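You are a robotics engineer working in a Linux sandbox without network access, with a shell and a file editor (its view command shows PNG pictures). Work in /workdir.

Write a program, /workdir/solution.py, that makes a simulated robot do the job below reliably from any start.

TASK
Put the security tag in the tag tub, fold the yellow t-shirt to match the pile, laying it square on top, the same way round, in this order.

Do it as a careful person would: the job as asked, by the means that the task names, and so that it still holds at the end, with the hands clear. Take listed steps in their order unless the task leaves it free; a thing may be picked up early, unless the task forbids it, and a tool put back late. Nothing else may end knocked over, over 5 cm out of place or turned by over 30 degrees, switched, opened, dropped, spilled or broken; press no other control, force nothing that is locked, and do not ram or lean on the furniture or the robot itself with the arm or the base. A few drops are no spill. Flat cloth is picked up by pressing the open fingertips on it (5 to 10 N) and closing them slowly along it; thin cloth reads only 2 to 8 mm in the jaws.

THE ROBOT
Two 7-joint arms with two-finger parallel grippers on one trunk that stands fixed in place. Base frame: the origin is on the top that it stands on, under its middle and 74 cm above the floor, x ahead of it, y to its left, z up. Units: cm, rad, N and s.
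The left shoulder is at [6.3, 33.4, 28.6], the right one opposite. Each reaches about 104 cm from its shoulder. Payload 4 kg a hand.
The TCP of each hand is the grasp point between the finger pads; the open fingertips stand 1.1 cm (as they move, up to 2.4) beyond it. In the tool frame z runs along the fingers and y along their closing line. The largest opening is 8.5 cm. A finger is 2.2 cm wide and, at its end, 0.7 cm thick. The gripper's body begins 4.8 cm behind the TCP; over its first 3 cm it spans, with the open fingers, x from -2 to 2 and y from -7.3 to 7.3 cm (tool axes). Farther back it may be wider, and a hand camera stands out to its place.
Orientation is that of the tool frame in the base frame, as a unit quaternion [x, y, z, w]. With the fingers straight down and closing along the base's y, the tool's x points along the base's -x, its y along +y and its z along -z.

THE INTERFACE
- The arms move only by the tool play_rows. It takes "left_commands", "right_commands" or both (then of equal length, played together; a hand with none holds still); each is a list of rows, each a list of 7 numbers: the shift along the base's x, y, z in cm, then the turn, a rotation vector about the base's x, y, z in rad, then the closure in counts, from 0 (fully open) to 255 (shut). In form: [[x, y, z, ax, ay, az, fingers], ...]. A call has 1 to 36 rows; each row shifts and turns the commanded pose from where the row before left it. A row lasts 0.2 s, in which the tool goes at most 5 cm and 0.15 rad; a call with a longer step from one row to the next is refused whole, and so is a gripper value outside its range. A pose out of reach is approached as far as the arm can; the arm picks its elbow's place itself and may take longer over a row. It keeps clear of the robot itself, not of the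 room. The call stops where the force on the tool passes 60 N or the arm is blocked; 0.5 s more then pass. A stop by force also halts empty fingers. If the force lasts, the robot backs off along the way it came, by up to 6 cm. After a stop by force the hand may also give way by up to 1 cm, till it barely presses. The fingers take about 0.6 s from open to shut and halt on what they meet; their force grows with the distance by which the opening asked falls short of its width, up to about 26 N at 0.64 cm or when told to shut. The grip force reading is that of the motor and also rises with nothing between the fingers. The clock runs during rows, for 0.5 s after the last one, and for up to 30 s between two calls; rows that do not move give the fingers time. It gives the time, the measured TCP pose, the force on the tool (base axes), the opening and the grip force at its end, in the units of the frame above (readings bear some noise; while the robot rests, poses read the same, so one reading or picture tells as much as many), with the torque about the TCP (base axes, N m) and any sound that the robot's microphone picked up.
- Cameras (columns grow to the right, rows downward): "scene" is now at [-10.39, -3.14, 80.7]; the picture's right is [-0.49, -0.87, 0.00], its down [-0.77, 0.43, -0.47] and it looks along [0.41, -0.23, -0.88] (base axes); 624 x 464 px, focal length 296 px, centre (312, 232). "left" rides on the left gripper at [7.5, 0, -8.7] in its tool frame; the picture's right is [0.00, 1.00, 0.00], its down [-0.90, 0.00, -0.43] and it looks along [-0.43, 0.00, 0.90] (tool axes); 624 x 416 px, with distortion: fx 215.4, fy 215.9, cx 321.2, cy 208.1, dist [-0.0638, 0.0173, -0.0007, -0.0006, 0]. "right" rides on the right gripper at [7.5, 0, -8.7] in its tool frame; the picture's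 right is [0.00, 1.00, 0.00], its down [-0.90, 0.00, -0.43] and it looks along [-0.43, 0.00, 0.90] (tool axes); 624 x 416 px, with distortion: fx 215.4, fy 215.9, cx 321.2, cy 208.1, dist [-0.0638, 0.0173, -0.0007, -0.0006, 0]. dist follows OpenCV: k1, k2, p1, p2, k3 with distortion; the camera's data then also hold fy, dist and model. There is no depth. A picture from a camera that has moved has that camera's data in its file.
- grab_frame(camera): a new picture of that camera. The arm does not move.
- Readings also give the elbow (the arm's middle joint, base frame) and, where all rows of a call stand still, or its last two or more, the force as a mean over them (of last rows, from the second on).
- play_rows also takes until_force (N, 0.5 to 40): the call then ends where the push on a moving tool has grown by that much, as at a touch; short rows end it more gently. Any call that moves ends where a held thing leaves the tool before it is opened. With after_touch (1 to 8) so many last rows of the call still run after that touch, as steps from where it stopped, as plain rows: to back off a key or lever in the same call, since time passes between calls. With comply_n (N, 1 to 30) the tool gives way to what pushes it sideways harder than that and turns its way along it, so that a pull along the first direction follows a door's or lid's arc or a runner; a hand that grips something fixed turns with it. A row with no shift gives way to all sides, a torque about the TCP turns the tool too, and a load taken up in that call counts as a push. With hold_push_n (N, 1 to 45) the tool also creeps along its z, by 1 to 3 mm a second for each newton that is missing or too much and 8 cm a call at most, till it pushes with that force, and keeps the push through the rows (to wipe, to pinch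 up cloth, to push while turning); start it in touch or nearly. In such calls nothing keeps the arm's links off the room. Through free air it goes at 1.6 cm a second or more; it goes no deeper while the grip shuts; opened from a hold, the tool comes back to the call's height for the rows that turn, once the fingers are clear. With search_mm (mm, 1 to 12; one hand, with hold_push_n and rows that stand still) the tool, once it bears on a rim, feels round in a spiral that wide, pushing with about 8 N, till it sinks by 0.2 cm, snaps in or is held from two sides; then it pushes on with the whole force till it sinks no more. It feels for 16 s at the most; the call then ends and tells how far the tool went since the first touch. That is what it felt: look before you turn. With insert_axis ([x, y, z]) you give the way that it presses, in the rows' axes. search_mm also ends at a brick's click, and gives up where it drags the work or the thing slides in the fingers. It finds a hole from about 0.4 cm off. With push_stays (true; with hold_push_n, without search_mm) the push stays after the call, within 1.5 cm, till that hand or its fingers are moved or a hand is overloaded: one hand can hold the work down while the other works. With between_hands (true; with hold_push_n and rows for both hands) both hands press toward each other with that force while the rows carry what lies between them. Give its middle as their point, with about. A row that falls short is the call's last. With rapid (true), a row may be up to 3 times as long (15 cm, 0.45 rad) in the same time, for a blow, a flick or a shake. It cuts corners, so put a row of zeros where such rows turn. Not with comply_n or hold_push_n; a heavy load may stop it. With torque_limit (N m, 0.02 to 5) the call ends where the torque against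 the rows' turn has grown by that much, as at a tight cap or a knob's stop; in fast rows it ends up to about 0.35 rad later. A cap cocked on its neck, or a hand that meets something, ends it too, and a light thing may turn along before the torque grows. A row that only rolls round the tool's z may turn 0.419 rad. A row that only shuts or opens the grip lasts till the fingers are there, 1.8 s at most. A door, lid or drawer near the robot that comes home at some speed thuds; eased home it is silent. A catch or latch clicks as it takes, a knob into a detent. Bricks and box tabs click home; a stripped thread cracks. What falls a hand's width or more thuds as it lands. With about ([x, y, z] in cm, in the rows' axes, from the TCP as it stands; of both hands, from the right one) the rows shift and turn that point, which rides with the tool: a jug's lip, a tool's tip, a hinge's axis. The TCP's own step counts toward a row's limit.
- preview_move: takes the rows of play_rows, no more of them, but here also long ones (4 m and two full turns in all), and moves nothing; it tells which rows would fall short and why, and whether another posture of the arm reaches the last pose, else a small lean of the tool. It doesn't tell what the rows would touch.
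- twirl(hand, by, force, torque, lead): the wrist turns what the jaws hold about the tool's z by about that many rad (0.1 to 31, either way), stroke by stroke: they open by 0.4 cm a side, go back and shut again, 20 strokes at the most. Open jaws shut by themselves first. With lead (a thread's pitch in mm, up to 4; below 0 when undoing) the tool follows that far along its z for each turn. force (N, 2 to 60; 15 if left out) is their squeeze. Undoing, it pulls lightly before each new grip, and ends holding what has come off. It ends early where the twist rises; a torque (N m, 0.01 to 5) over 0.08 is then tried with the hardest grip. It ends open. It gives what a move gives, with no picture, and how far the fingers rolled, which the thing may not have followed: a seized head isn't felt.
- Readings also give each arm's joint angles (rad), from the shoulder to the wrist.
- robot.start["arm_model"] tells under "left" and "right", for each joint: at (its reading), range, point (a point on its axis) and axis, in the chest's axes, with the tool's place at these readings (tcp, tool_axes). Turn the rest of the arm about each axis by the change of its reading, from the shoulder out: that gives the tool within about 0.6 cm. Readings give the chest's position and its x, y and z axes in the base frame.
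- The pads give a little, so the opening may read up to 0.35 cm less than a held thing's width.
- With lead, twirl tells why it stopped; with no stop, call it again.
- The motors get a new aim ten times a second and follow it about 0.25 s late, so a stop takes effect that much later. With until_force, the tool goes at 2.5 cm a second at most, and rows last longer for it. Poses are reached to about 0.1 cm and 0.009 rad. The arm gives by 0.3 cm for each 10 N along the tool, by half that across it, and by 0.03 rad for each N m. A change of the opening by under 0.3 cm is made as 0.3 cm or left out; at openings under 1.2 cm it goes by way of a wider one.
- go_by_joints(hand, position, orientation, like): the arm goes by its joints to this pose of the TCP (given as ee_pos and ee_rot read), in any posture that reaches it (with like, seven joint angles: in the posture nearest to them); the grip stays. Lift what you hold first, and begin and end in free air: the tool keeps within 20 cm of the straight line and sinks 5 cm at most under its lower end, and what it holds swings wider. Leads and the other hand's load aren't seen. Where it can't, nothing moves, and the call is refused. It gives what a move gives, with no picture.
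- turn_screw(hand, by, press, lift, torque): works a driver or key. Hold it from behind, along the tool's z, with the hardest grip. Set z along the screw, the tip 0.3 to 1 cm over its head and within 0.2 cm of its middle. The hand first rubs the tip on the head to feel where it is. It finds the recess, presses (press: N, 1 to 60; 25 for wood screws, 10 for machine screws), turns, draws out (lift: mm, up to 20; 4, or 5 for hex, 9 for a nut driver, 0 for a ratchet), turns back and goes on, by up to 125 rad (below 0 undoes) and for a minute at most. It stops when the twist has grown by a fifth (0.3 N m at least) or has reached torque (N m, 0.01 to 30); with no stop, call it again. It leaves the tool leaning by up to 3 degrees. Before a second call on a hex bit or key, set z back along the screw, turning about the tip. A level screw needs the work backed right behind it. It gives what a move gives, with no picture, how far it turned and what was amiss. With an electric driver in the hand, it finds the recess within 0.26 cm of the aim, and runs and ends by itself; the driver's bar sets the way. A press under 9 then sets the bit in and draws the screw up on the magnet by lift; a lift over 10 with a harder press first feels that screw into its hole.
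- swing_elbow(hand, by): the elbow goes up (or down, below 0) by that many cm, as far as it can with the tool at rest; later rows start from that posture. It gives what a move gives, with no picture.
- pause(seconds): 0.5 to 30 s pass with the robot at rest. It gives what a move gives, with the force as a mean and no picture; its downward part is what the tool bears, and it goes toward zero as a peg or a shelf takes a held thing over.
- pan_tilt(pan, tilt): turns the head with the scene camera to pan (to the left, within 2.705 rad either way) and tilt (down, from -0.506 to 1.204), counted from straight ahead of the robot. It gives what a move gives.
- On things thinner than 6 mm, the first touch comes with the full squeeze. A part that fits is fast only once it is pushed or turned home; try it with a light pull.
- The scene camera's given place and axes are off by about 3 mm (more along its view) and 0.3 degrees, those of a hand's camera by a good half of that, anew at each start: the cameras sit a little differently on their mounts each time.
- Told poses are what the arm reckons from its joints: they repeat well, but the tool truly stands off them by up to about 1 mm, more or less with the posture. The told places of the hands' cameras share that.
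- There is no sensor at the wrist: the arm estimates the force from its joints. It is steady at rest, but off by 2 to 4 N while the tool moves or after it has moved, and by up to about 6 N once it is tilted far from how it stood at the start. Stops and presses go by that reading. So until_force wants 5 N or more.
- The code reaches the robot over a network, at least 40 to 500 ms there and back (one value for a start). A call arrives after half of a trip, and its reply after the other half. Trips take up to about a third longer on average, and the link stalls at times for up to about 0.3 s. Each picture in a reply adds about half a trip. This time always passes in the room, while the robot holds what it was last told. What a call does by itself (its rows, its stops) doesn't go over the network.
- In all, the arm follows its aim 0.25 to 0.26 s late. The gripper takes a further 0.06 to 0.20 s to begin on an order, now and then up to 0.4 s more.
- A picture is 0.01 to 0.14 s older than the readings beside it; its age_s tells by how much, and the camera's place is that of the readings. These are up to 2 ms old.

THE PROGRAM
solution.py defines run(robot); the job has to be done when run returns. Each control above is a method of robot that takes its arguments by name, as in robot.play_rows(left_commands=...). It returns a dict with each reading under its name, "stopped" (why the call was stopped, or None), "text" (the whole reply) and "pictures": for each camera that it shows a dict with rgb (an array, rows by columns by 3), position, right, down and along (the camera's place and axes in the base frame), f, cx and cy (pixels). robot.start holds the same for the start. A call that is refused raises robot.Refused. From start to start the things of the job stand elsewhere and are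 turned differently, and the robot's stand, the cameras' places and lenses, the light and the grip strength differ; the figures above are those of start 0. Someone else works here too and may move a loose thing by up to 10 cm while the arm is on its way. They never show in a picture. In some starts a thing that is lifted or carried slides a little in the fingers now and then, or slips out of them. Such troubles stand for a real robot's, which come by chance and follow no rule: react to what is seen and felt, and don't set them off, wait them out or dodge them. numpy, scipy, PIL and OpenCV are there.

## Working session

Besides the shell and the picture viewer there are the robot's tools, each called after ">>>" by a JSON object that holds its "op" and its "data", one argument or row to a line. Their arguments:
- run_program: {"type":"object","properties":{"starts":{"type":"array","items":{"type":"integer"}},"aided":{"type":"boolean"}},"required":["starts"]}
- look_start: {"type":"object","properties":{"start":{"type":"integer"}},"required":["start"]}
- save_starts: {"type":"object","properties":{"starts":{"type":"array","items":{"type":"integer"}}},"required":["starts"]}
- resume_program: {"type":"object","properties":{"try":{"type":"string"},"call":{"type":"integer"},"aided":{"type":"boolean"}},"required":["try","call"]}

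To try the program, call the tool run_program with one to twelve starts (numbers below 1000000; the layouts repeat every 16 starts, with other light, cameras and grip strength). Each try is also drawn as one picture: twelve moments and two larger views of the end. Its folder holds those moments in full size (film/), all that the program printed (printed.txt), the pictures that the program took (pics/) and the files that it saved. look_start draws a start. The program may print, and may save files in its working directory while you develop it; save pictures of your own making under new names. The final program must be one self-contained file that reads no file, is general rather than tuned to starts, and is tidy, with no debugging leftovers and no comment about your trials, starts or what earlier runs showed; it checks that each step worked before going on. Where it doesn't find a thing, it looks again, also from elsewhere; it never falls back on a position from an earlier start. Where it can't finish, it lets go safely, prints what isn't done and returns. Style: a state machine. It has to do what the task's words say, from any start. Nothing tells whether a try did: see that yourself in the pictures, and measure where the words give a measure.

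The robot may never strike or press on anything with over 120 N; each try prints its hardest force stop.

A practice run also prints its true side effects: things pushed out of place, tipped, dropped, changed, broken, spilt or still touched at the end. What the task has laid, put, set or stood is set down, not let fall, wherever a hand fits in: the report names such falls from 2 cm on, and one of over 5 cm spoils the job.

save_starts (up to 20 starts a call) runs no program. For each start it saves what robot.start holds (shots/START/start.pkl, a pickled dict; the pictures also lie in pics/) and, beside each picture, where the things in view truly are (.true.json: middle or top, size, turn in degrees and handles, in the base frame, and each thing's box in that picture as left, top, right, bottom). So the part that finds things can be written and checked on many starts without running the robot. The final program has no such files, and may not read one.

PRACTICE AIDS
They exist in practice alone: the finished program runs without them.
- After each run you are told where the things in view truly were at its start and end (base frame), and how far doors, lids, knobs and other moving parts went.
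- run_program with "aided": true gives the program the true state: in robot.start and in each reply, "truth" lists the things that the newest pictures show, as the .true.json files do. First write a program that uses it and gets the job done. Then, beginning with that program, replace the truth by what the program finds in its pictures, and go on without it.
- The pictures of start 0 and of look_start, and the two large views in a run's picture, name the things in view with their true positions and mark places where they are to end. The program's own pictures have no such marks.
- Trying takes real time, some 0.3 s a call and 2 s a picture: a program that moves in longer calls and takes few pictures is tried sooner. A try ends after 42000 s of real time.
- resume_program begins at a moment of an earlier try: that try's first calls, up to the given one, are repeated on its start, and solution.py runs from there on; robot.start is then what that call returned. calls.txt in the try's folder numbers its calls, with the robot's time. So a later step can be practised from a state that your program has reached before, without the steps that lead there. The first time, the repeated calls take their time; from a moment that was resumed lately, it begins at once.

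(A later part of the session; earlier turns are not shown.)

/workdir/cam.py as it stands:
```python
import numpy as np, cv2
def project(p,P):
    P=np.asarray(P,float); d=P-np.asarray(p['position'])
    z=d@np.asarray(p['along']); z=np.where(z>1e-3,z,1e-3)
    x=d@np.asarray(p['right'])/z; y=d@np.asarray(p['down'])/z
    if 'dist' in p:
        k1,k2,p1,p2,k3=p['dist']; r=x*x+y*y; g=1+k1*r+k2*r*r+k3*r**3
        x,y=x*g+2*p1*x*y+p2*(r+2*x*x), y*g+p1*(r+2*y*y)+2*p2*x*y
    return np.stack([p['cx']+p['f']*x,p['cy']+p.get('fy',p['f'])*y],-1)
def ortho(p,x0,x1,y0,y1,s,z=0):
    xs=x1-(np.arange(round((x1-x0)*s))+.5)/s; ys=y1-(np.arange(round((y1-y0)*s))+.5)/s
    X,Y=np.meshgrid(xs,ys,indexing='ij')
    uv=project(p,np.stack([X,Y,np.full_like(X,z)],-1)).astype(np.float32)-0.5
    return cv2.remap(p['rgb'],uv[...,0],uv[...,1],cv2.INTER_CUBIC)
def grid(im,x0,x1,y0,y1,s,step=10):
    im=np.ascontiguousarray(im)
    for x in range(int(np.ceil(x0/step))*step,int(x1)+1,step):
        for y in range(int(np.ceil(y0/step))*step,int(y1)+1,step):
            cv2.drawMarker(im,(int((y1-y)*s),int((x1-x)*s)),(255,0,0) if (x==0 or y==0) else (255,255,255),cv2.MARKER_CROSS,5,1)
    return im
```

```bash
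cd /workdir; sed -n 1,330p src/c_job.py
```

```text
# ---------------------------------------------------------------- the job

class Job:
    """A state machine: each state does one step, checks it and names the next state."""

    TRIES = 5                   # of any one state
    RESTART = {'take_tag': 'survey', 'place_tag': 'survey', 'take_other_sleeve': 'take_sleeve', 'spread': 'take_sleeve',
               'lay_flat': 'take_sleeve', 'lay_halved': 'take_sleeve', 'lay_on_pile': 'take_sleeve'}
    CHEST = 22.2                # from the collar to the fold at the waist
    HEM_DOWN = 4.2              # how far below the collar the pinches on the hem are put down
    FOLD = 9.2                  # from the shirt's middle to its folded side
    SIDE_OPENING = 5.0          # of the pinches on that side
    SPLAY = (10.0, -3.0)        # how far the near and the far hand lean apart in them
    SIDE_LEAN = (0.0, 42.0)     # of the near and the far hand over the pile
    TOUCH = 3.0                 # where the free sleeve comes down, inward from the pile's middle
    FINISH = 6.0                # where the pinches come down
    SLANT = 11.0                # of a hand that pushes the pile

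    def __init__(self, robot):
        self.robot, self.arms = robot, Arms(robot)
        self.tries = Counter()
        self.tag = self.tub = self.pile = self.home = None
        self.pile_height, self.beside_pile, self.lane_y = PILE_TOP, False, 0.0
        self.scene_shifts = []
        self.head_tag = self.head_tub = self.tag_hand = None
        self.decoys = np.zeros(CELLS.shape[:2], bool)
        self.setbacks = Counter()
        self.tag_done = self.shirt_done = False

    def run(self):
        state = 'survey'
        while state:
            self.tries[state] += 1
            if self.tries[state] > self.TRIES:
                state = self.give_up(state)
                continue
            try:
                state = getattr(self, state)()
            except (Trouble, self.robot.Refused) as trouble:
                print(f'{state}: {trouble}')
                state = self.recover(state)
        self.report()

    # -------- helpers

    def scene(self, height=0.5):
        """The head camera's view, shifted to agree with the hand cameras."""
        picture = dict(self.arms.call('grab_frame', camera='scene')['pictures']['scene'])
        if self.scene_shifts:
            picture['position'] = np.array(picture['position']) + (*np.mean(self.scene_shifts, 0), 0)
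        return View(picture, height)

    def compare(self, from_head, from_hand):
        if from_head and from_head.misfit < 0.7 and norm(from_hand.centre - from_head.centre) < 1.8:
            self.scene_shifts.append(from_hand.centre - from_head.centre)

    def park(self, *hands):
        """Takes empty hands out of the camera's way, to the sides."""
        self.arms.travel({hand: To((40, 58 * SIDE[hand], 28), yaw=195 if hand == 'left' else 165, lean=(0, 0))
                          for hand in hands or HANDS})

    def look_at(self, hand, spot, height=0.0, distance=40.0):
        """The view of a hand's camera onto a spot, past the fingers, from the side away from the shoulder."""
        bearing = np.clip(heading(spot - SHOULDER[hand][:2]), -55, 55)
        leans = -np.array([0, 5, -5, 10, -10, 15, -20, 20, -30, 25, 30, 35, 40])[:, None] * unit(bearing)
        tips = np.array([*spot, height]) - orientation(bearing + 180, leans).apply(
            CAMERA + distance * np.array([-0.21, 0, 0.98]))
        best = np.argmin([strain(hand, tip, lean[None], roomy=True)[0] for tip, lean in zip(tips, leans)])
        self.arms.travel({hand: To(tips[best], yaw=bearing + 180, lean=leans[best])})
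        return self.arms.look(hand, height)

    def pinch(self, grips, opening=5.0):
        """Presses the open fingertips on the cloth and shuts them along it. grips: hand -> (xy, yaw, lean)."""
        approach, closing = {}, {}
        for hand, (spot, yaw, wish) in grips.items():
            lean = reachable_lean(hand, (*spot, 0), wish, stiff=yaw + 90)
            axis = finger_axis(lean)
            rest = np.array([*spot, 1.1 * abs(axis[:2] @ unit(yaw)) - 0.05])
            skew = abs(axis[:2] @ unit(yaw + 90))

            def at(width, lift=0.0):
                return rest + axis * shortening(width) + (0, 0, lift + skew * (width / 2 + 0.7))

            approach[hand] = To(at(opening), z=15, yaw=yaw, lean=lean, opening=opening)
            closing[hand] = [To(at(opening, 2.5), lean=lean, exact=True), To(at(opening, 1.0), exact=True),
                             To(at(opening), exact=True)]
            for i, width in enumerate(np.linspace(opening, 0, 6)[1:]):
                wiggle = (*(0.06 * (-1) ** i * unit(yaw)), 0)
                closing[hand].append(To(at(width) + wiggle, opening=width, exact=True))
            closing[hand].append(To(by=(0, 0, 0.15), exact=True))
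        if np.ptp([grip[0] for grip in grips.values()], axis=0).max() > 22:
            self.arms.travel(approach)
        else:
            for hand in grips:
                self.arms.travel({hand: approach[hand]})
        self.arms.move(closing, least=[1, 1, 2, 1, 1, 1, 1, 1, 2])
        return self.holding(*grips)

    def holding(self, *hands):
        return all(self.arms.state[hand][6] == 255 and self.arms.opening(hand) > 0.09 for hand in hands or HANDS)

    def let_go(self, ways):
        """Opens the pinches and draws the fingers off the cloth. ways: hand -> level step to take meanwhile."""
        paths = {}
        for hand, way in ways.items():
            lean = self.arms.lean(hand)
            back = -finger_axis(lean)
            paths[hand] = [To(by=(*(0.3 * way), 0.3), opening=2.8, exact=True),
                           To(by=1.8 * back + (*way, 0), exact=True),
                           To(by=3.5 * back + (*way, 3.5), exact=True)]
        self.arms.move(paths, least=[3, 2, 2])

    def abreast(self, y, half, *points):
        """Paths for both hands, side by side about the line y. points: (x, z, lean forward)."""
        return {hand: [To((x, y + SIDE[hand] * half, z), yaw=180 - 90 * SIDE[hand], lean=(lean, 0))
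                       for x, z, lean in points] for hand in HANDS}

    def shirt(self, view):
        mask = find_shirt(view, self.pile)
        if mask is None:
            raise Trouble('the shirt is not to be seen')
        return mask

    # -------- finding the things

    def lookouts(self, first='left'):
        """Views of the table from the hands, one after the other."""
        for x, y in ((20, 55), (18, 15), (36, 30), (4, 55)):
            for hand in (first, OTHER[first]):
                yield self.look_at(hand, np.array([x, y * SIDE[hand]]), distance=46)
                self.park(hand)

    def survey(self):
        """Finds the tag and the tub."""
        self.park()
        self.arms.call('pan_tilt', pan=0.0, tilt=1.15)
        scene = self.scene(0.0)
        self.edge = front_edge(scene, 0.0)
        self.wall = self.edge if self.edge > 52 else 90.0
        self.tag = self.head_tag = find_tag(scene, ~self.decoys)
        self.tub = self.head_tub = find_tub(scene)
        if not self.tag and self.tub and tub_holds_tag(scene):
            return 'check_tag'
        views = self.lookouts()
        while not (self.tag and self.tub and self.tub.misfit < 2):
            view = next(views, None)
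            if view is None:
                break
            self.tag = self.tag or find_tag(view, ~self.decoys)
            self.tub = best_of([self.tub, find_tub(view)])
        if not self.tub:
            return 'survey'
        self.park()
        return 'take_tag' if self.tag else 'check_tag'

    # -------- the tag

    def plan_tag(self, hand, about=None):
        """Cost, yaw, lean and opening of the best grip on the tag: by its sides, or else by its ends."""
        plans = []
        for turn, extra, opening in ((0, 0, 5.0), (180, 0, 5.0), (90, 35, 8.2), (270, 35, 8.2)):
            if about is None or abs(wrap(self.tag.yaw + turn - about)) <= 45:
                cost, yaw, lean = plan_grip(hand, (*self.tag.centre, 0.5), [self.tag.yaw + turn],
                                            [(self.tub.centre, 7.0, TUB_SHAPE[1])])
                plans.append((cost + extra, yaw, lean, opening))
        return min(plans, key=lambda plan: plan[0])

    def plan_tub(self, hand):
        return plan_grip(hand, (*self.tub.centre, 1.5), self.tub.yaw + np.arange(0, 360, 45))

    def take_tag(self):
        """Grips the tag low on its sides."""
        hand = self.tag_hand = min(HANDS, key=lambda h: self.plan_tag(h)[0] + self.plan_tub(h)[0] + self.setbacks[h])
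        self.setbacks[hand] += 25
        for _ in range(4):
            _, yaw, lean, opening = self.plan_tag(hand)
            self.arms.travel({hand: To(self.tag.centre - 6 * finger_axis(lean)[:2], z=15, yaw=yaw, lean=lean,
                                       opening=opening)})
            seen = find_tag(self.arms.look(hand), near(self.tag.centre, 14))
            if seen is None:
                self.decoys = near(self.tag.centre, 4)
                return 'survey'
            moved, self.tag = norm(seen.centre - self.tag.centre), seen
            if moved < 2.5:
                break
        self.compare(self.head_tag, self.tag)
        _, yaw, lean, opening = self.plan_tag(hand, self.arms.yaw(hand))
        axis = finger_axis(lean)

        def at(width):
            lowest = 1.1 * abs(axis[:2] @ unit(yaw)) + (width / 2 + 0.7) * abs(axis[:2] @ unit(yaw + 90))
            return np.array([*(self.tag.centre + 0.6 * axis[:2]), 0.25 + lowest]) + axis * shortening(width)

        self.arms.go(hand, To(at(opening) - 3 * axis + (0, 0, 3), yaw=yaw, lean=lean, opening=opening, exact=True),
                     To(at(opening), exact=True), To(at(opening - 1.8), opening=opening - 1.8, exact=True),
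                     To(exact=True), To(opening=0, exact=True), To(exact=True), least=[1, 3, 3, 1, 2, 2])
        self.tag_width = self.arms.opening(hand)
        if not 1.2 < self.tag_width < 6.2:
            self.arms.go(hand, To(opening=opening, exact=True), To(z=15), least=[3, 1])
            return 'survey'
        self.arms.go(hand, To(by=-3 * axis + (0, 0, 3), exact=True), To(z=15))
        return 'place_tag'

    def place_tag(self):
        """Lowers the tag till it touches the tub's bottom, and lets go."""
        hand = self.tag_hand
        for _ in range(4):
            _, yaw, lean = self.plan_tub(hand)
            self.arms.travel({hand: To(self.tub.centre, z=17, yaw=yaw, lean=lean)})
            if self.arms.opening(hand) < 1.0:
                return 'survey'
            seen = find_tub(self.arms.look(hand))
            if seen is None or seen.misfit > 1.5:
                seen = best_of([seen, find_tub(self.look_at(hand, self.tub.centre)), find_tub(self.scene(0.0))])
            if seen is None:
                raise Trouble('the tub is not to be seen')
            moved, self.tub = norm(seen.centre - self.tub.centre), seen
            if moved < 2.5 and norm(self.arms.tip(hand)[:2] - seen.centre) < 3:
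                break
        else:
            return 'place_tag'
        self.compare(self.head_tub, self.tub)
        axis = finger_axis(lean)
        tip = np.array([*(self.tub.centre + 2.2 * axis[:2]), 0.8])
        out = axis / axis[2] * (0.5, 0.5, 1)
        self.arms.go(hand, To(tip + 7 * out, lean=lean, exact=True), To(tip, z=4.0, exact=True))
        self.arms.go(hand, To(tip, exact=True), step=0.5, until_force=7)
        self.arms.go(hand, To(by=(0, 0, 0.3), opening=self.tag_width + 1.4, exact=True),
                     To(by=8 * out, exact=True), To(z=19), least=[4, 3, 1])
        return 'check_tag'

    def check_tag(self):
        """Looks into the tub."""
        hand = self.tag_hand or min(HANDS, key=lambda h: self.plan_tub(h)[0])
        above = norm(self.arms.tip(hand)[:2] - self.tub.centre) < 6
        self.tag_done = ((above and tub_holds_tag(self.arms.look(hand)))
                         or tub_holds_tag(self.look_at(hand, self.tub.centre, distance=32)))
        self.park(hand)
        return 'plan_lane' if self.tag_done else 'survey'

    # -------- the pile

    def look_at_pile(self):
        """Measures the pile from above."""
        for distance in (42, 48, 54):
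            view = self.look_at(self.near, self.pile.centre, distance=distance)
            seen = find_pile(view, self.pile_height, self.beside_pile)
            if seen and seen.misfit < 1.5:
                moved, self.pile = norm(seen.centre - self.pile.centre), seen
                if seen.misfit < 0.9 and moved < 6:
                    self.home = self.home or Box(seen.centre.copy(), seen.yaw, seen.misfit)
                    return
        raise Trouble('the pile is not clearly to be seen')

    def plan_lane(self):
        """Chooses the strip of table between tub and pile in which the shirt is laid out."""
        self.pile = find_pile(self.scene(0.0))
        views = self.lookouts('left' if self.tub.centre[1] < 0 else 'right')
        while not (self.pile and self.pile.misfit < 0.9):
            view = next(views, None)
            if view is None:
                return 'plan_lane'
            self.pile = find_pile(view)
        side = np.sign(self.pile.centre[1] - self.tub.centre[1])
        self.near, self.far = HANDS if side > 0 else HANDS[::-1]
        self.collar = np.sign(unit(self.pile.yaw)[0])
        self.first = 'right' if self.collar > 0 else 'left'
        self.land_x = min(self.edge - 10.0, 50.0) if self.collar > 0 else min(self.edge - 1.0, 43.0)
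        tub_x, tub_y = self.tub.centre * (1, side)
        self.lane_y = side * max(tub_y + 29.0, -2.0)
        self.fold_y = side * max(tub_y + np.interp(self.land_x - tub_x, (20, 26), (29, 26)), -2.0)
        if side * (self.pile.centre[1] - self.lane_y) < 31:
            self.look_at_pile()
            self.push_pile(self.pile_axes()[1], side * (self.pile.centre[1] - self.lane_y) - 34)
        self.park()
        return 'take_sleeve'

    def pile_axes(self):
        """The ways along the pile as it lay at first, forward and toward the shirt. Pushes along them don't turn it."""
        askew = wrap(2 * self.home.yaw) / 2
        return unit(askew), unit(askew - 90 * SIDE[self.near])

    def push_pile(self, way, distance):
        """Slides the pile with the flat sides of the open fingers, if the hand has room, and looks at it again."""
        hand, way, distance = self.near, way * np.sign(distance), abs(distance)
        if distance < 2.0:
            return
        half = (PILE_LENGTH if abs(way @ unit(self.pile.yaw)) > 0.7 else PILE_WIDTH) / 2
        touch = self.pile.centre - (half + 1.1) * way
        yaw = easier_yaw(hand, (*(touch + way * distance / 2), 1), heading(way), self.SLANT * way)
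        if touch[0] + 16.5 > self.wall and unit(yaw)[0] < -0.5:
            yaw += 180

        def at(travel, lift=0.0):
            spot = touch + travel * way
            room = np.degrees(np.arcsin(np.clip((self.wall - 6.5 - spot[0]) / WRIST, 0, 1))) if way[0] < -0.5 else 90
            lean = reachable_lean(hand, (*spot, 1), min(self.SLANT, room) * way, stiff=heading(way))
            axis = finger_axis(lean)
            lowest = 3.7 * abs(axis[:2] @ unit(yaw + 90)) + 1.1 * abs(axis[:2] @ way)
            return To(np.array([*spot, lowest + lift + 0.35]) + shortening(6.0) * axis, yaw=yaw, lean=lean,
                      opening=6.0, exact=True)

        push = [at(travel) for travel in np.linspace(-1.5, distance, int(distance // 3) + 2)]
        if max(norm(point.lean) for point in (at(-3.0), *push)) > 32:
            return
        self.arms.travel({hand: at(-3.0, 15)})
        self.arms.go(hand, at(-3.0, 6), at(-2.8))
        self.arms.go(hand, *push, step=1.5)
        self.pile.centre = self.pile.centre + distance * way
        with suppress(Trouble):
            self.arms.go(hand, at(distance - 2.5))
        self.arms.go(hand, at(distance - 3.0, 8), To(z=16))
        self.look_at_pile()

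    def fetch_pile(self):
        """Slides the pile next to the shirt, where both hands reach it."""
        shirt = self.shirt(self.scene())
        self.beside_pile = grown(shirt, 1.3)
        self.look_at_pile()
        forward, inward = self.pile_axes()
        goal = np.array([min(self.edge - 11.0, self.wall - 30.5, 31.0), self.fold_y + 32.0 * SIDE[self.near]])
        if abs(self.pile.centre[1]) > 46:
            self.push_pile(forward, excess((goal - self.pile.centre) @ forward))
        offsets = CELLS[shirt] - self.pile.centre
        gap = (offsets @ inward)[np.abs(offsets @ forward) < PILE_LENGTH / 2 + 1].min(initial=99) - PILE_WIDTH / 2
        self.push_pile(inward, excess(min(gap - 1.5, (goal[1] - self.pile.centre[1]) / inward[1])))
        self.beside_pile = False
        self.park(self.near)
        return 'take_side'
```

```bash
cd /workdir; sed -n 331,622p src/c_job.py
```

```text
    def return_pile(self):
        """Slides the pile back to where it lay."""
        if self.home:
            self.look_at_pile()
            for way in self.pile_axes()[::-1]:
                self.push_pile(way, (self.home.centre - self.pile.centre) @ way)
            if norm(self.home.centre - self.pile.centre) > 3.0:
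                return 'return_pile'
        return 'finish'

    # -------- spreading the shirt

    def take_sleeve(self):
        """Pinches the cuff that sticks out of the heap."""
        hand = self.first
        ends = find_ends(self.shirt(self.scene()))
        if not ends:
            return 'take_sleeve'
        tip, inward = ends[0]
        spot = tip + 1.2 * unit(inward)
        self.turn = wrap(self.trailing() + 85 - inward)
        wanted = 195 + wrap(2 * (inward + 15 + self.turn - 195)) / 2 - self.turn
        plans = [plan_grip(hand, (*spot, 0.5), [wanted + slack]) for slack in range(-45, 46, 15)]
        _, yaw, lean = min(plans, key=lambda plan: plan[0] + 0.6 * abs(plan[1] - wanted))
        if self.pinch({hand: (spot, yaw, lean)}):
            return 'take_other_sleeve'
        self.let_go({hand: -unit(inward)})
        self.park(hand)
        return 'take_sleeve'

    def trailing(self):
        """The heading from the hand that holds the first sleeve toward the other one."""
        return -90.0 * SIDE[self.first]

    def take_other_sleeve(self):
        """Hangs the shirt by its cuff, trails it on the table and pinches the cuff at the far end."""
        hand, other, side = self.first, OTHER[self.first], SIDE[self.first]
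        x, y = 30.0, self.lane_y
        start = self.arms.tip(hand)
        self.arms.go(hand, To(start + (max(18 - start[0], 0) / 2 + 2, 0, 22)),
                     To((x, y - 13 * side, 49.5), yaw=self.arms.yaw(hand) + self.turn, lean=(0, 0)), To(),
                     least=[5, 7, 5])
        if not self.holding(hand):
            raise Trouble('the sleeve slipped')
        self.arms.go(hand, *(To((x, y + across * side, z)) for across, z in ((-13, 44), (-5, 39.5), (5, 33.5), (17, 22.5))),
                     step=3.5)
        mask = self.shirt(self.scene())
        points = CELLS[mask]
        reach = points @ unit(self.trailing())
        outer = points[reach > reach.max() - 1.5].mean(0)
        inward = heading(CELLS[mask & near(outer, 5.0)].mean(0) - outer)
        spot = outer + 0.8 * unit(inward)
        yaw = easier_yaw(other, (*spot, 0), inward)
        if self.pinch({other: (spot, yaw, (0, 0))}):
            self.turn = wrap(self.trailing() + 180 - inward)
            return 'spread'
        self.let_go({other: -unit(inward)})
        self.park(other)
        self.turn = 0.0
        return 'take_other_sleeve'

    def spread(self):
        """Stretches the shirt between its cuffs and lays it down, hem first."""
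        first, second = self.first, OTHER[self.first]
        lifts = {first: 0.0, second: 6.5}
        hem_x = min(self.edge - 2.0, 41.0)

        def both(*points):
            return {hand: [To((hem_x - down, self.lane_y + SIDE[hand] * half, z + share * lifts[hand]), lean=(0, 0))
                           for down, z, half, share in points] for hand in HANDS}

        paths = both((-1.5, 33.5, 20, 1), (-1.5, 33.5, 20, 1))
        for hand, z, half, turn in ((first, 31, 17, 0.0), (second, 20, 14, self.turn)):
            paths[hand].insert(0, To((31, self.lane_y + SIDE[hand] * half, z), lean=(0, 0)))
            yaw = self.arms.yaw(hand) + (turn if hand == second else -90)
            middle = middle_yaw(hand, paths[hand][1].at, np.zeros(2))
            paths[hand][1].yaw = middle + np.clip(wrap(yaw - middle), -100, 100)
        self.arms.move(paths, step=4, least=[1, 1, 3])
        if not self.holding():
            raise Trouble('a sleeve slipped')
        self.arms.move(both((-0.5, 27.5, 20, 1), (4.5, 23, 20, 1), (13, 18.5, 20, 1), (19, 13, 19, 0.8),
                            (21, 6.5, 16, 0.4), (21.5, 1.5, 14, 0)), step=3.5)
        self.let_go({hand: 0.5 * SIDE[hand] * ACROSS for hand in HANDS})
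        self.park()
        return 'take_hem'

    def take_hem(self):
        """Pinches both corners of the hem."""
        points = CELLS[self.shirt(self.scene())]
        corners = {}
        for hand in HANDS:
            score = points @ (1.0, 0.8 * SIDE[hand])
            corners[hand] = points[score > score.max() - 0.3].mean(0)
        hem = corners['left'] - corners['right']
        if not 25 < norm(hem) < 35:
            return 'take_sleeve'
        along = hem / norm(hem)
        outward = np.array([along[1], -along[0]])
        self.half = norm(hem) / 2 - 1.3
        grips = {hand: (corners[hand] - 1.4 * SIDE[hand] * along - 0.8 * outward,
                        heading(SIDE[hand] * along), (0, 0)) for hand in HANDS}
        if self.pinch(grips):
            return 'lay_flat'
        self.let_go({hand: outward for hand in HANDS})
        self.park()
        return 'take_hem'

    def lay_flat(self):
        """Hangs the shirt by its hem and lays it down, collar first and away from the robot.

        For a pile with its collar that way the shirt now lies face up, at full length. For the other
        kind it lies face down, and the hem is put back on it, to be turned under in the next step.
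        """
        def both(*points):
            return self.abreast(self.fold_y, self.half, *((self.land_x - down, z, lean) for down, z, lean in points))

        behind = self.land_x - self.arms.tip('left')[0] + 11
        self.arms.move(both((behind, 12, 0), (behind + 2, 32, 0), (9, 44, 0), (-3, 44, 0), (-3, 44, 0)), step=4,
                       least=[1, 1, 1, 1, 3])
        if not self.holding():
            raise Trouble('the hem slipped')
        landing = (0, 42, 0), (2, 40.5, 0), (22, 20.5, -12)
        if self.collar > 0:
            end = min(39.0, self.land_x - 15.0)
            self.arms.move(both(*landing, (end - 1, 9, -20), (end, 2, -20)), step=[1.8, 1.8, 1.8, 2.4, 3])
        else:
            self.arms.move(both(*landing, (24, 17, -22)), step=1.8)
            end = self.land_x - Outline(self.shirt(self.scene()), 1).collar + self.HEM_DOWN
            self.arms.move(both((0.6 * 24 + 0.4 * end, 13.5, -22), (0.2 * 24 + 0.8 * end, 7, -22), (end, 2, -22)),
                           step=2.4)
        self.let_go({hand: np.zeros(2) for hand in HANDS})
        self.park()
        return 'take_waist'

    # -------- folding

    def take_waist(self):
        """Pinches both side edges at the waist."""
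        view = self.scene()
        mask = self.shirt(view)
        if (area(view.print_on(mask)) > 6) != (self.collar > 0):
            raise Trouble('the shirt lies the wrong way up')
        outline = Outline(mask, 1)
        grips = {}
        for hand in HANDS:
            down = self.CHEST if self.collar > 0 else outline.bottom(12.5 * SIDE[hand]) - 0.6
            out = outline.side(SIDE[hand], down - 2.5, down)
            grips[hand] = (outline.spot(SIDE[hand] * (out - 1.4), down), 180 - 90 * SIDE[hand], (0, 0))
        self.half = norm(grips['left'][0] - grips['right'][0]) / 2 + 0.1
        if self.pinch(grips, opening=4.5):
            return 'lay_halved'
        self.let_go({hand: SIDE[hand] * ACROSS for hand in HANDS})
        self.park()
        return 'take_waist'

    def lay_halved(self):
        """Hangs the shirt by its waist and lays it down doubled, chest up, with its collar as the pile's."""
        waist = 26.0 if self.collar > 0 else min(self.edge - 0.7, 42.0)
        rest, final = (0, 8) if self.collar > 0 else (-24, -18)

        def both(*points):
            return self.abreast(self.fold_y, self.half, *points)

        start, x = self.arms.tip('left')[0], waist + 24.0 * self.collar
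        self.arms.move(both((start + 2, 8, rest / 2), ((start + x) / 2 + 2, 21, rest), (x, 25.5, rest), (x, 25.5, rest)),
                       step=4, least=[1, 1, 2, 3])
        if not self.holding():
            raise Trouble('the waist slipped')
        self.arms.move(both(*((waist + up * self.collar, z, rest + share * (final - rest)) for up, z, share in
                              ((23, 22, 0), (20, 19, 0), (9, 9, 0.6), (4, 4, 1), (1.5, 1.8, 1)))), step=2.2)
        self.let_go({hand: np.zeros(2) for hand in HANDS})
        self.park()
        return 'fetch_pile'

    def take_side(self):
        """Pinches the doubled shirt at both ends of the line along which its side is to be folded."""
        outline = Outline(self.shirt(self.scene()), self.collar)
        length = outline.bottom(0.0)
        middle = (outline.side(1, length - 3.5, length - 1) - outline.side(-1, length - 3.5, length - 1)) / 2
        away = -SIDE[self.near]
        across = middle + away * self.FOLD
        top = np.clip(outline.top(middle + away * 13.5), 2.3, 4.5) + 1.6
        downs = top, outline.bottom(across) - 1.9
        print(f'halved: length {length:.1f} middle {middle:.1f} tail {outline.top(middle + away * 13.5):.1f}')
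        self.holds, grips = {}, {}
        for hand, down, splay in zip((self.near, self.far), downs[::-int(self.collar)], self.SPLAY):
            self.holds[hand] = length / 2 - down
            grips[hand] = (outline.spot(across, down), 180.0, (splay, 0))
        if self.pinch(grips, opening=self.SIDE_OPENING):
            return 'lay_on_pile'
        self.let_go({hand: np.zeros(2) for hand in HANDS})
        self.part_hands()
        return 'take_side'

    def part_hands(self):
        """Parks hands that stand close together, one after the other."""
        self.arms.move({self.near: [To(by=(-2, 0, 7), exact=True)], self.far: [To(by=(1, 0, 7), exact=True)]})
        self.park(self.far)
        self.park(self.near)

    def side_tip(self, hand, middle, z, collar):
        along = self.holds[hand]
        return np.array([*(middle + (along + 0.1 * np.sign(along)) * collar), z])

    def carry(self, points, leans, **settings):
        """Moves the two side pinches together. points: (middle, z, the collar's way, share of the new leans)."""
        paths = {hand: [] for hand in HANDS}
        for middle, z, collar, share in points:
            for hand in HANDS:
                lean = self.arms.lean(hand)
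                lean += (leans[hand] - lean) * share ** (3 if hand == self.near else 1)
                paths[hand].append(To(self.side_tip(hand, middle, z, collar), lean=lean,
                                      yaw=180 + heading(collar * self.collar)))
        self.arms.move(paths, **settings)

    def lay_on_pile(self):
        """Hangs the shirt by its side, lays the other side on the pile and rolls the chest over it."""
        collar, level = unit(self.pile.yaw), np.array([self.collar, 0.0])
        outward = unit(heading(collar * self.collar) + 90 * SIDE[self.near])
        start = self.arms.tip(self.near)[:2] - self.holds[self.near] * level

        def over(*points):
            return [(self.pile.centre - inward * outward, PILE_TOP + z, collar, 1.0) for inward, z in points]

        touch, end = self.TOUCH, self.FINISH
        above, = over((touch + 2.5, 32))
        landing = over((touch + 2, 29.8), (touch - 1, 26.8), (touch - 7, 21), (-10, 15.3), (-10, 13.8))
        rolling = over(*((-10 + share * (end + 10), z) for share, z in ((0.3, 11), (0.6, 7.6), (0.85, 4.2), (1, 2.2))))
        leans = {hand: reachable_lean(hand, [self.side_tip(hand, *point[:3]) for point in landing + rolling],
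                                      lean * outward) for hand, lean in zip((self.near, self.far), self.SIDE_LEAN)}
        rise = [(start + share * (above[0] - start), z, level, lean)
                for share, z, lean in ((0.06, 8, 0.1), (0.2, 20, 0.45), (0.55, 35, 0.85))]
        self.carry([*rise, above, above], leans, step=3.6, least=[1, 1, 1, 5, 4])
        if not self.holding():
            raise Trouble('the side slipped')
        self.carry(landing, leans, step=2.2)
        self.carry(rolling, leans, step=2.0)
        self.let_go({hand: 0.3 * np.sign(along) * collar for hand, along in self.holds.items()})
        self.pile_height = PILE_TOP + 2.6
        self.part_hands()
        return 'inspect'

    def inspect(self):
        """Measures the folded shirt from above."""
        self.look_at(self.near, self.pile.centre, self.pile_height, distance=34)
        self.shirt_done = True
        return 'return_pile'

    # -------- ending

    def put_down(self):
        """Lowers whatever the hands hold onto the table and lets go."""
        full = [hand for hand in HANDS if self.holding(hand)]
        try:
            if full:
                high = {hand: self.arms.tip(hand)[2] > 12 for hand in full}
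                self.arms.move({hand: [To((30, self.lane_y + 10 * SIDE[hand] * (len(full) - 1)) if high[hand] else None),
                                       To(z=2.0, lean=(0, 0))] for hand in full}, step=3)
        finally:
            self.arms.move({hand: [To(opening=5.0, exact=True), To(by=(0, 0, 5), exact=True)] for hand in HANDS},
                           least=[3, 1])
        self.park()

    def recover(self, state):
        """Puts down what is held and names the state with which to begin again."""
        if state == 'place_tag' and self.holding(self.tag_hand):
            return state
        try:
            self.put_down()
        except (Trouble, self.robot.Refused) as trouble:
            print(f'putting down: {trouble}')
        return self.RESTART.get(state, state)

    def give_up(self, state):
        print(f'{state}: no success in {self.TRIES} tries')
        if state == 'finish':
            return None
        self.recover('finish')
        return 'finish' if state == 'return_pile' else 'return_pile'

    def finish(self):
        self.park()

    def report(self):
        if not self.tag_done:
            print('Not done: the tag is not in the tub.')
        if not self.shirt_done:
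            print('Not done: the shirt does not lie neatly folded on the pile.')


def run(robot):
    Job(robot).run()
```

```bash
cd /workdir; cat dev/spy.py dev/d1.py dev/d2.py dev/mock.py var.py stage.py hangv.py pushes.py; ls runs; ls runs/* | head -30
```

```text
# ======================= development only =======================
import time as _time, builtins as _b
def print(*a, **k):
    with open('log.txt', 'a') as f: _b.print(*a, **k, file=f)
class Spy:
    def __init__(s, robot):
        s.r = robot; s.start = robot.start; s.Refused = robot.Refused; s.n = 0; s.seen = {}; s.truth = {}; s.job = None; s.state = ''
        s.show(robot.start)
    def show(s, rep):
        boxes = []
        for th in rep.get('truth') or []:
            if 'own_corners' in th:
                txt = f"hem {th['own_corners'][:2]} slv {th['own_corners'][2:]} neck {th['neck']} top {th['top_z']} open {th['lies_open']}"; key = 'shirt'; s.truth['shirt'] = th
            elif 'folded' in th['name']: boxes.append(th); continue
            elif 'centre' in th and 'tag' in th['name']: txt = f"{th['centre']} {th['yaw']} tilt {th.get('tilt')}"; key = th['name']
            else: continue
            if s.seen.get(key) != txt: print('     ', key, txt)
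            s.seen[key] = txt
        if boxes:
            boxes.sort(key=lambda t: -t['centre'][2]); txt = ' '.join(f"{t['centre'][:2]}{t['yaw']+90:.0f}" for t in boxes); s.truth['pile'] = boxes
            if s.seen.get('pile') != txt: print('      pile', txt)
            s.seen['pile'] = txt
    def __getattr__(s, name):
        f = getattr(s.r, name)
        def call(**kw):
            t = _time.time(); s.n += 1
            try: rep = f(**kw)
            except s.Refused as e:
                print(f'#{s.n} REFUSED {name} {e}'); raise
            txt = []
            for h in HANDS:
                rows = kw.get(h+'_commands')
                if rows or kw.get('hand') == h:
                    yaw, lean = yaw_and_lean(Rotation.from_quat(rep[h+'_ee_rot'])); p = np.array(rep[h+'_ee_pos'])+TIP*finger_axis(lean)
                    err = ''
                    if rows:
                        e = norm(np.array(s.last[h+'_ee_pos'])+np.array(rows)[:, :3].sum(0)-rep[h+'_ee_pos']); err = f' n{len(rows)}'+(f' ERR{e:.1f}' if e > 0.7 else '')
                    txt.append(f"{h[0]} {np.round(p,1).tolist()} {yaw%360:.0f} {np.round(lean).astype(int).tolist()} F{norm(rep[h+'_force']):.0f} w{rep[h+'_grip_width']} q{np.round(rep[h+'_joint angles'],1).tolist()}{err}".replace(', ', ','))
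            print(f"#{s.n} t={rep.get('t')} real={_time.time()-t:.0f}", name if name != 'play_rows' else '', kw.get('camera', ''), *txt)
            if rep.get('stopped') or 'ERR' in ''.join(txt): print('      TEXT', str(rep.get('stopped')), ' | '.join(l for l in str(rep.get('text')).split('\n') if not l.startswith(('left_', 'right_', 't:', 'chest', 'head')))[:300])
            s.last = {**s.last, **rep}; s.show(rep)
            if name == 'grab_frame':
                import pickle
                p = rep['pictures'][kw['camera']]; tag = f"p{s.n:03d}_{s.state}"
                pickle.dump({**p, 'truth': rep.get('truth'), 'shift': np.mean(s.job.scene_shifts, 0) if s.job.scene_shifts and kw['camera'] == 'scene' else np.zeros(2), 'pile': s.job.pile and (s.job.pile.centre.copy(), s.job.pile.yaw), 'tips': {h: s.job.arms.tip(h) for h in HANDS}}, open(tag+'.pkl', 'wb'))
            return rep
        return call
STATES = [n for n, f in vars(Job).items() if callable(f) and f.__code__.co_argcount == 1 and n not in ('run', 'report', 'trailing', 'holding', 'park', 'look_at_pile', 'put_down', 'part_hands', 'pile_axes')]
def spied(robot, cls, **params):
    spy = Spy(robot); spy.last = dict(robot.start); job = cls(spy); spy.job = job
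    for k, v in params.items(): setattr(job, k, v)
    print('PARAMS', params)
    for n in STATES:
        def wrapped(f=getattr(job, n), n=n):
            spy.state = n; print('==', n); return f()
        setattr(job, n, wrapped)
    try: job.run()
    except Stop: print('STOPPED')
    except Exception:
        import traceback; print('CRASH', traceback.format_exc())
    return job
class Stop(BaseException): pass
class Dev(Job):
    TRIES = 2
    def recover(s, state):
        if state in ('survey', 'take_tag', 'place_tag', 'check_tag', 'plan_lane', 'fetch_pile', 'return_pile'): return Job.recover(s, state)
        s.scene(); raise Stop()
    def give_up(s, state):
        print('GIVEN UP', state); raise Stop()
    def carry(s, *a, **k):
        Job.carry(s, *a, **k); s.scene()
    def inspect(s):
        r = Job.inspect(s); s.park(s.near); s.scene(); return r
def variant(robot, table):
    f = robot.start['pictures']['scene']['f']
    return table[min(table, key=lambda k: abs(k-f))]
class Dry(Job):
    fake = False; TRIES = 2
    def holding(s, *hands): return True if s.fake else Job.holding(s, *hands)
    def take_sleeve(s):
        s.fake = True; s.turn = 0.0
        s.arms.travel({s.first: To((30, s.lane_y + 17*SIDE[s.first], 22.5), yaw=195, lean=(0, 0))})
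        return 'take_hem' if not getattr(s, 'SPREAD', 0) else 'spread'
    def pinch(s, grips, opening=5.0):
        return Job.pinch(s, grips, opening)
    def shirt(s, view):
        st = s.robot.state; X = s.land_x; y = s.fold_y
        if st == 'take_hem': X = min(s.edge-2, 41); y = s.lane_y; half = [(15.6, 0), (15.6, 22)]; sg = 1
        elif st in ('lay_flat', 'take_waist'): sg = 1; half = [(5.5, 0), (14, 5), (20, 9), (19, 17), (15.7, 17), (15.7, 22.2 if s.collar < 0 else 35)]
        else: sg = s.collar; X = (26.0 if sg > 0 else min(s.edge - 0.7, 42.0)) + sg*22.2; half = [(5.5, 0), (5.5, 1), (15.7, 1), (15.7, 6), (21, 9), (19, 17), (15.7, 17), (15.7, 22.2)]
        P = [(X-sg*d, y+u) for u, d in half]+[(X-sg*d, y-u) for u, d in half[::-1]]
        m = np.zeros(CELLS.shape[:2], np.uint8); cv2.fillPoly(m, [np.round((np.array(P)-CELLS[0,0])/CELL).astype(np.int32)[:, ::-1]], 1)
        view.print_on = lambda b: b if s.collar > 0 else b & False
        return m > 0
def run(robot): spied(robot, Dry, **(variant(robot, TABLE) if 'TABLE' in globals() else {}))
TABLE = {295.9: {}, 280.8: {'SIDE_OPENING': 6.5}, 270.3: {}, 295.2: {'SIDE_OPENING': 6.5}, 319.6: {}, 277.8: {}, 313.5: {}, 238.8: {}, 294.0: {'SIDE_OPENING': 6.5}, 250.1: {}, 313.7: {'SIDE_OPENING': 6.5}, 309.3: {}}
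def run(robot): spied(robot, Dev, **variant(robot, TABLE))
import sys, pickle, json, glob, numpy as np, os
from scipy.spatial.transform import Rotation as Rot
sys.path.insert(0,'/workdir')
import solution as S
class Mock:
    class Refused(Exception): pass
    def __init__(s, k):
        s.start = pickle.load(open(f'/workdir/shots/{k}/start.pkl','rb'))
        s.st = dict(s.start); s.t = 0; s.wound = {h: S.Arms(s).yaw(h) for h in S.HANDS}
    def rep(s): return {**s.st, 't': round(s.t,1), 'stopped': None, 'text': ''}
    def play_rows(s, left_commands=None, right_commands=None, **kw):
        n = len(left_commands or right_commands); assert 1 <= n <= 36
        worst = 99; notes = set()
        for i in range(n):
            for h, rows in (('left', left_commands), ('right', right_commands)):
                if not rows: continue
                assert len(rows) == n
                r = rows[i]; assert np.linalg.norm(r[:3]) <= 5.0001 and np.linalg.norm(r[3:6]) <= .15, r
                s.st[h+'_ee_pos'] = list(np.array(s.st[h+'_ee_pos'])+r[:3])
                s.st[h+'_ee_rot'] = (Rot.from_rotvec(r[3:6])*Rot.from_quat(s.st[h+'_ee_rot'])).as_quat()
                s.st[h+'_grip_width'] = (2.0 if 'tag' in getattr(s, 'spy').state else 0.3) if r[6] > 230 else 5
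                yaw, lean = S.yaw_and_lean(Rot.from_quat(s.st[h+'_ee_rot'])); tip = np.array(s.st[h+'_ee_pos'])+2.4*S.finger_axis(lean)
                s.wound[h] += S.wrap(yaw-s.wound[h]); d = s.wound[h]-S.middle_yaw(h, tip, lean)
                q = list(s.st[h+'_joint angles']); q[6] = -S.SIDE[h]*np.radians(d); s.st[h+'_joint angles'] = q
                if abs(d) > 128: notes.add(f'YAW {h} {round(d/10)*10}')
                if np.hypot(*lean) > 50: notes.add(f'LEAN {h} {round(np.hypot(*lean)/10)*10}')
                st = S.strain(h, tip, lean[None])[0]
                if st > 1.5: notes.add(f'STRAIN {h} {round(st/2)*2}')
            def balls(h):
                R = Rot.from_quat(s.st[h+'_ee_rot']); p = np.array(s.st[h+'_ee_pos'])
                B = np.array([[0,0,0,2.5],[0,3.5,-6,3],[0,-3.5,-6,3],[0,0,-11,4.5],[7.5,0,-9,2.5],[-6,0,-10,2],[0,0,-18,4.7],[5.5,0,-18,3.5],[0,0,-25,4.7],[0,0,-31,5.5]])
                return p+R.apply(B[:,:3]), B[:,3]
            (a, ra), (c, rc) = balls('left'), balls('right')
            far = max((a[:,0]+ra).max(), (c[:,0]+rc).max())
            if S.JOB.__dict__.get('wall', 99) < far+0.5: notes.add(f'WALL {round(far-S.JOB.wall)}')
            worst = min(worst, (np.linalg.norm(a[:,None]-c[None],axis=2)-ra[:,None]-rc[None]).min())
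        if worst < 1.5: notes.add(f'CLEARANCE {worst:.1f}')
        if notes: S.print('   NOTE', s.spy.state, *sorted(notes))
        for h in ('left','right'): s.st[h+'_ee_pos'] = np.round(s.st[h+'_ee_pos'],3).tolist()
        s.t += n*.2+.5
        return s.rep()
    def go_by_joints(s, **k): return s.rep()
    def grab_frame(s, camera):
        return {**s.rep(), 'pictures': {camera: s.start['pictures']['scene']}}
    def pan_tilt(s, **k): return s.rep()
    def pause(s, seconds): s.t += seconds; return s.rep()

if __name__ == '__main__':
    os.chdir('/workdir'); import t_see; os.makedirs('/tmp/mock', exist_ok=True); os.chdir('/tmp/mock')
    S.tub_holds_tag = lambda v: v.eye[2] < 999 and S.JOB.tries['place_tag'] > 0
    S.find_pile = lambda v, h=0, w=0: S.Box(S.JOB.pile.centre.copy(), PY, 0.3) if S.JOB.pile else S.Box(np.array(PC), PY, 0.3)
    ji = S.Job.__init__
    def jh(self, r): ji(self, r); S.JOB = self
    S.Job.__init__ = jh
    S.find_tag = lambda v, w=None: S.Box(np.array(G['tag']['centre'][:2]), G['tag']['yaw'], 0.3)
    S.find_tub = lambda v: S.Box(np.array(TUB[k][:2]), TUB[k][2], 0.3)
    S.front_edge = lambda v, y: 58.6 if k in (4,9,11) else 63.8 if k in (2,3,14) else 45 if k in (0,7,10,12) else 39.5
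    from t_see import truth_of
    TUB = {0:(27.6,-39.1,2),1:(22.4,-28.5,173),2:(19.3,26.7,119),3:(17.8,21,15),4:(19.9,19.1,-90),5:(10.1,-19.1,90),6:(10.1,-19.1,90),7:(15.1,-19.1,90),8:(10.1,-19.1,90),9:(19.9,19.1,-90),10:(24.7,-52.8,-5),11:(19.9,19.1,-90),12:(22.8,-21.4,9),13:(10.1,-19.1,90),15:(28,-18.5,12)}
    PILE = {0:(26.8,25.7,174),1:(9.9,51.8,165),2:(25.8,-51.8,-14),3:(22,-51,0),4:(11.6,-57.5,2),5:(12.6,51.4,170),6:(17.3,52,178),7:(22.3,63.5,193),8:(18,57,180),9:(24.3,-60.9,18),10:(25.7,10.6,177),11:(8.2,-49.8,-4),12:(25.3,58.6,191),13:(6.2,59,149),14:(28.7,-44.5,0),15:(12.3,59,160)}
    init = S.Spy.__init__
    def hook(self, robot): init(self, robot); robot.spy = self
    S.Spy.__init__ = hook
    for k in map(int, sys.argv[1:]):
        open('log.txt','w').close()
        G = truth_of(sum((json.load(open(f))['things'] for f in glob.glob(f'/workdir/shots/{k}/pics/*.true.json')), [])); PC, PY = PILE[k][:2], PILE[k][2]
        if k not in TUB: TUB[k] = (*G['tub']['centre'][:2], G['tub']['yaw']) if 'tub' in G else (10.1,-19.1,90)
        m = Mock(k); S.run(m)
        L = open('log.txt').read().split('\n'); os.system(f'cp log.txt log{k}.txt')
        print('=====', k, 't', round(m.t), ' '.join(l[3:] for l in L if l.startswith('== ')))
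        crash = False
        for i, l in enumerate(L):
            crash |= l.startswith('CRASH')
            if crash: print(l)
            elif l.startswith('   NOTE'): print(l, '|', next((x for x in L[i:] if x.startswith('#')), '')[:150])
import sys; sys.path.insert(0,'/workdir/dev')
from mkvar import table
def write(pairs, cls='Dev'):
    open('/workdir/dev/d2.py','w').write(f"TABLE = {table(pairs)!r}\ndef run(robot): spied(robot, {cls}, **variant(robot, TABLE))\n")
# usage: stage.py run state nth [cols size half z] [starts...] : ortho crops centred on the shirt, collar up
import sys,pickle,glob,numpy as np,cv2
from cam import *
def tile(f,size,half,z,centre=None):
    p=pickle.load(open(f,'rb')); T=[t for t in (p.get('truth') or []) if 'own_corners' in t]
    p=dict(p); p['position']=np.array(p['position'])+[*p.get('shift',(0,0)),0]
    c=centre if centre is not None else np.array(T[0]['centre'][:2]) if T else np.array([28,0.])
    s=size/2/half; x0,x1,y0,y1=c[0]-half,c[0]+half,c[1]-half,c[1]+half
    im=cv2.resize(ortho(p,x0,x1,y0,y1,s,z),(size,size))[:,:,::-1].copy()
    for k in range(int(np.ceil(x0/5)),int(x1/5)+1):
        for l in range(int(np.ceil(y0/5)),int(y1/5)+1): cv2.circle(im,(int((y1-l*5)*s),int((x1-k*5)*s)),1,(255,255,255),-1)
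    for t in T:
        for i,q in enumerate(t['own_corners']+[t['neck']]):
            q=(int((y1-q[1])*s),int((x1-q[0])*s)); cv2.circle(im,q,2,(255,0,0),-1); cv2.putText(im,str(i),q,0,.45,(255,0,0),1)
    cv2.putText(im,f.split('/')[-2][4:]+' '+f.split('/')[-1][:-4],(4,14),0,0.45,(0,0,255),1)
    return im
def sheet(ims,cols):
    while len(ims)%cols: ims.append(ims[0]*0)
    cv2.imwrite('/workdir/v/m.png',np.vstack([np.hstack(ims[i:i+cols]) for i in range(0,len(ims),cols)]))
if __name__=='__main__':
    run,spec=sys.argv[1],sys.argv[2].split(','); cols,size,half,z=map(float,sys.argv[3:7])
    dirs=[f'runs/{run}_start{s}' for s in sys.argv[7:]] or sorted(glob.glob(f'runs/{run}_*'),key=lambda d:int(d.split('start')[1]))
    ims=[]
    for d in dirs:
        for sp in spec:
            st,n=sp.split(':'); fs=sorted(glob.glob(f'{d}/p*_{st}.pkl'))
            try: f=fs[int(n)]
            except IndexError: ims.append(np.zeros((int(size),int(size),3),np.uint8)); continue
            c=None
            if st in ('inspect','return_pile'): c=pickle.load(open(f,'rb'))['pile'][0]
            ims.append(tile(f,int(size),half,z,c))
    sheet(ims,int(cols))
# usage: hangv.py run spec cols size half starts : perspective crops round the shirt
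import sys,pickle,glob,numpy as np,cv2
from cam import *
from stage import sheet
def tile(f,size,half):
    p=pickle.load(open(f,'rb')); T=[t for t in (p.get('truth') or []) if 'own_corners' in t]
    P=np.array(T[0]['centre'],float) if T else np.array([*p['pile'][0],7.])
    c=project(p,P); r=half*p['f']/np.linalg.norm(P-p['position'])
    M=np.array([[size/2/r,0,size/2-c[0]*size/2/r],[0,size/2/r,size/2-c[1]*size/2/r]])
    im=cv2.warpAffine(p['rgb'][:,:,::-1],M,(size,size),flags=cv2.INTER_CUBIC)
    for t in T:
        for i,q in enumerate(t['own_corners']+[t['neck']]):
            q=project(p,q)-.5; q=tuple(int(x) for x in M@[*q,1]); cv2.circle(im,q,2,(255,0,0),-1); cv2.putText(im,str(i),q,0,.45,(255,0,0),1)
    cv2.putText(im,f.split('/')[-2][4:]+' '+f.split('/')[-1][:-4],(4,14),0,0.45,(0,0,255),1); return im
if __name__=='__main__':
    run,spec=sys.argv[1],sys.argv[2].split(','); cols,size,half=map(float,sys.argv[3:6])
    dirs=[f'runs/{run}_start{s}' for s in sys.argv[6:]] or sorted(glob.glob(f'runs/{run}_*'),key=lambda d:int(d.split('start')[1]))
    ims=[]
    for d in dirs:
        for sp in spec:
            st,n=sp.split(':'); fs=sorted(glob.glob(f'{d}/p*_{st}.pkl'))
            try: ims.append(tile(fs[int(n)],int(size),half))
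            except IndexError: ims.append(np.zeros((int(size),int(size),3),np.uint8))
    sheet(ims,int(cols))
import sys, re, glob
for d in sorted(glob.glob(f'runs/{sys.argv[1]}_start*'), key=lambda s:int(s.split('start')[1])):
    try: L=open(d+'/log.txt').read().split('\n')
    except FileNotFoundError: continue
    print('---',d[5:]); st=''; first=True; prev=None
    for i,l in enumerate(L):
        if l.startswith('== '): st=l[3:]
        if l.startswith('      pile') and first and l.count('[')==3: print('  home',l[11:]); first=False
        m=re.match(r'#\d+ t=\S+ real=\d+ +([lr] \[[^]]*\] \d+ \[[^]]*\] F\d+) w(\S+) q\S+ n(\d+)',l)
        if m and st in('plan_lane','fetch_pile','return_pile'):
            z=float(m[1].split(']')[0].split(',')[2])
            if z<3 and int(m[3])>5 and prev:
                nxt=next((x[11:] for x in L[i+1:i+12] if x.startswith('      pile') and x.count('[')==3),'')
                print(' ',st[:5],prev.split(' F')[0],'->',m[1],'|',nxt)
            prev=m[1]
002_start14
003_start14
004_start14
005_start14
006_start1
006_start10
006_start13
006_start2
006_start4
006_start6
008_start110
008_start126
008_start14
008_start142
008_start158
008_start174
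008_start190
008_start30
008_start46
008_start62
008_start78
008_start94
010_start109
010_start125
010_start126
010_start13
010_start14
010_start45
010_start46
010_start61
010_start62
010_start77
010_start78
010_start94
012_start108
012_start110
012_start12
012_start14
012_start142
012_start156
012_start172
012_start190
012_start28
012_start30
012_start60
012_start62
013_start14
014_start0
014_start1
014_start10
014_start11
014_start2
014_start3
014_start4
014_start5
014_start6
014_start7
014_start8
014_start9
015_start1
015_start10
015_start11
015_start12
015_start13
015_start2
015_start4
015_start5
015_start6
015_start7
015_start8
015_start9
016_start0
016_start1
016_start10
016_start11
016_start12
016_start13
016_start15
016_start2
016_start4
016_start5
016_start7
016_start9
017_start0
017_start1
017_start11
017_start12
017_start13
017_start14
017_start15
017_start2
017_start4
017_start5
017_start7
017_start9
runs/002_start14:
a1.pkl
a1.png
a2.pkl
a2.png
a3.pkl
a3.png
a4.pkl
a4.png
a5.pkl
a5.png
a6.pkl
a6.png
calls.txt
film
film.png
pics
printed.txt
solution.py

runs/003_start14:
a0.pkl
a0.png
a1.pkl
a1.png
a2.pkl
a2.png
a3.pkl
a3.png
a4.pkl
```

```bash
cd /workdir; python stage.py 017 take_waist:0,take_side:0,inspect:0 6 300 26 0.8 0 7 12 1 5 13 15 4
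```

```text
(no output)
```

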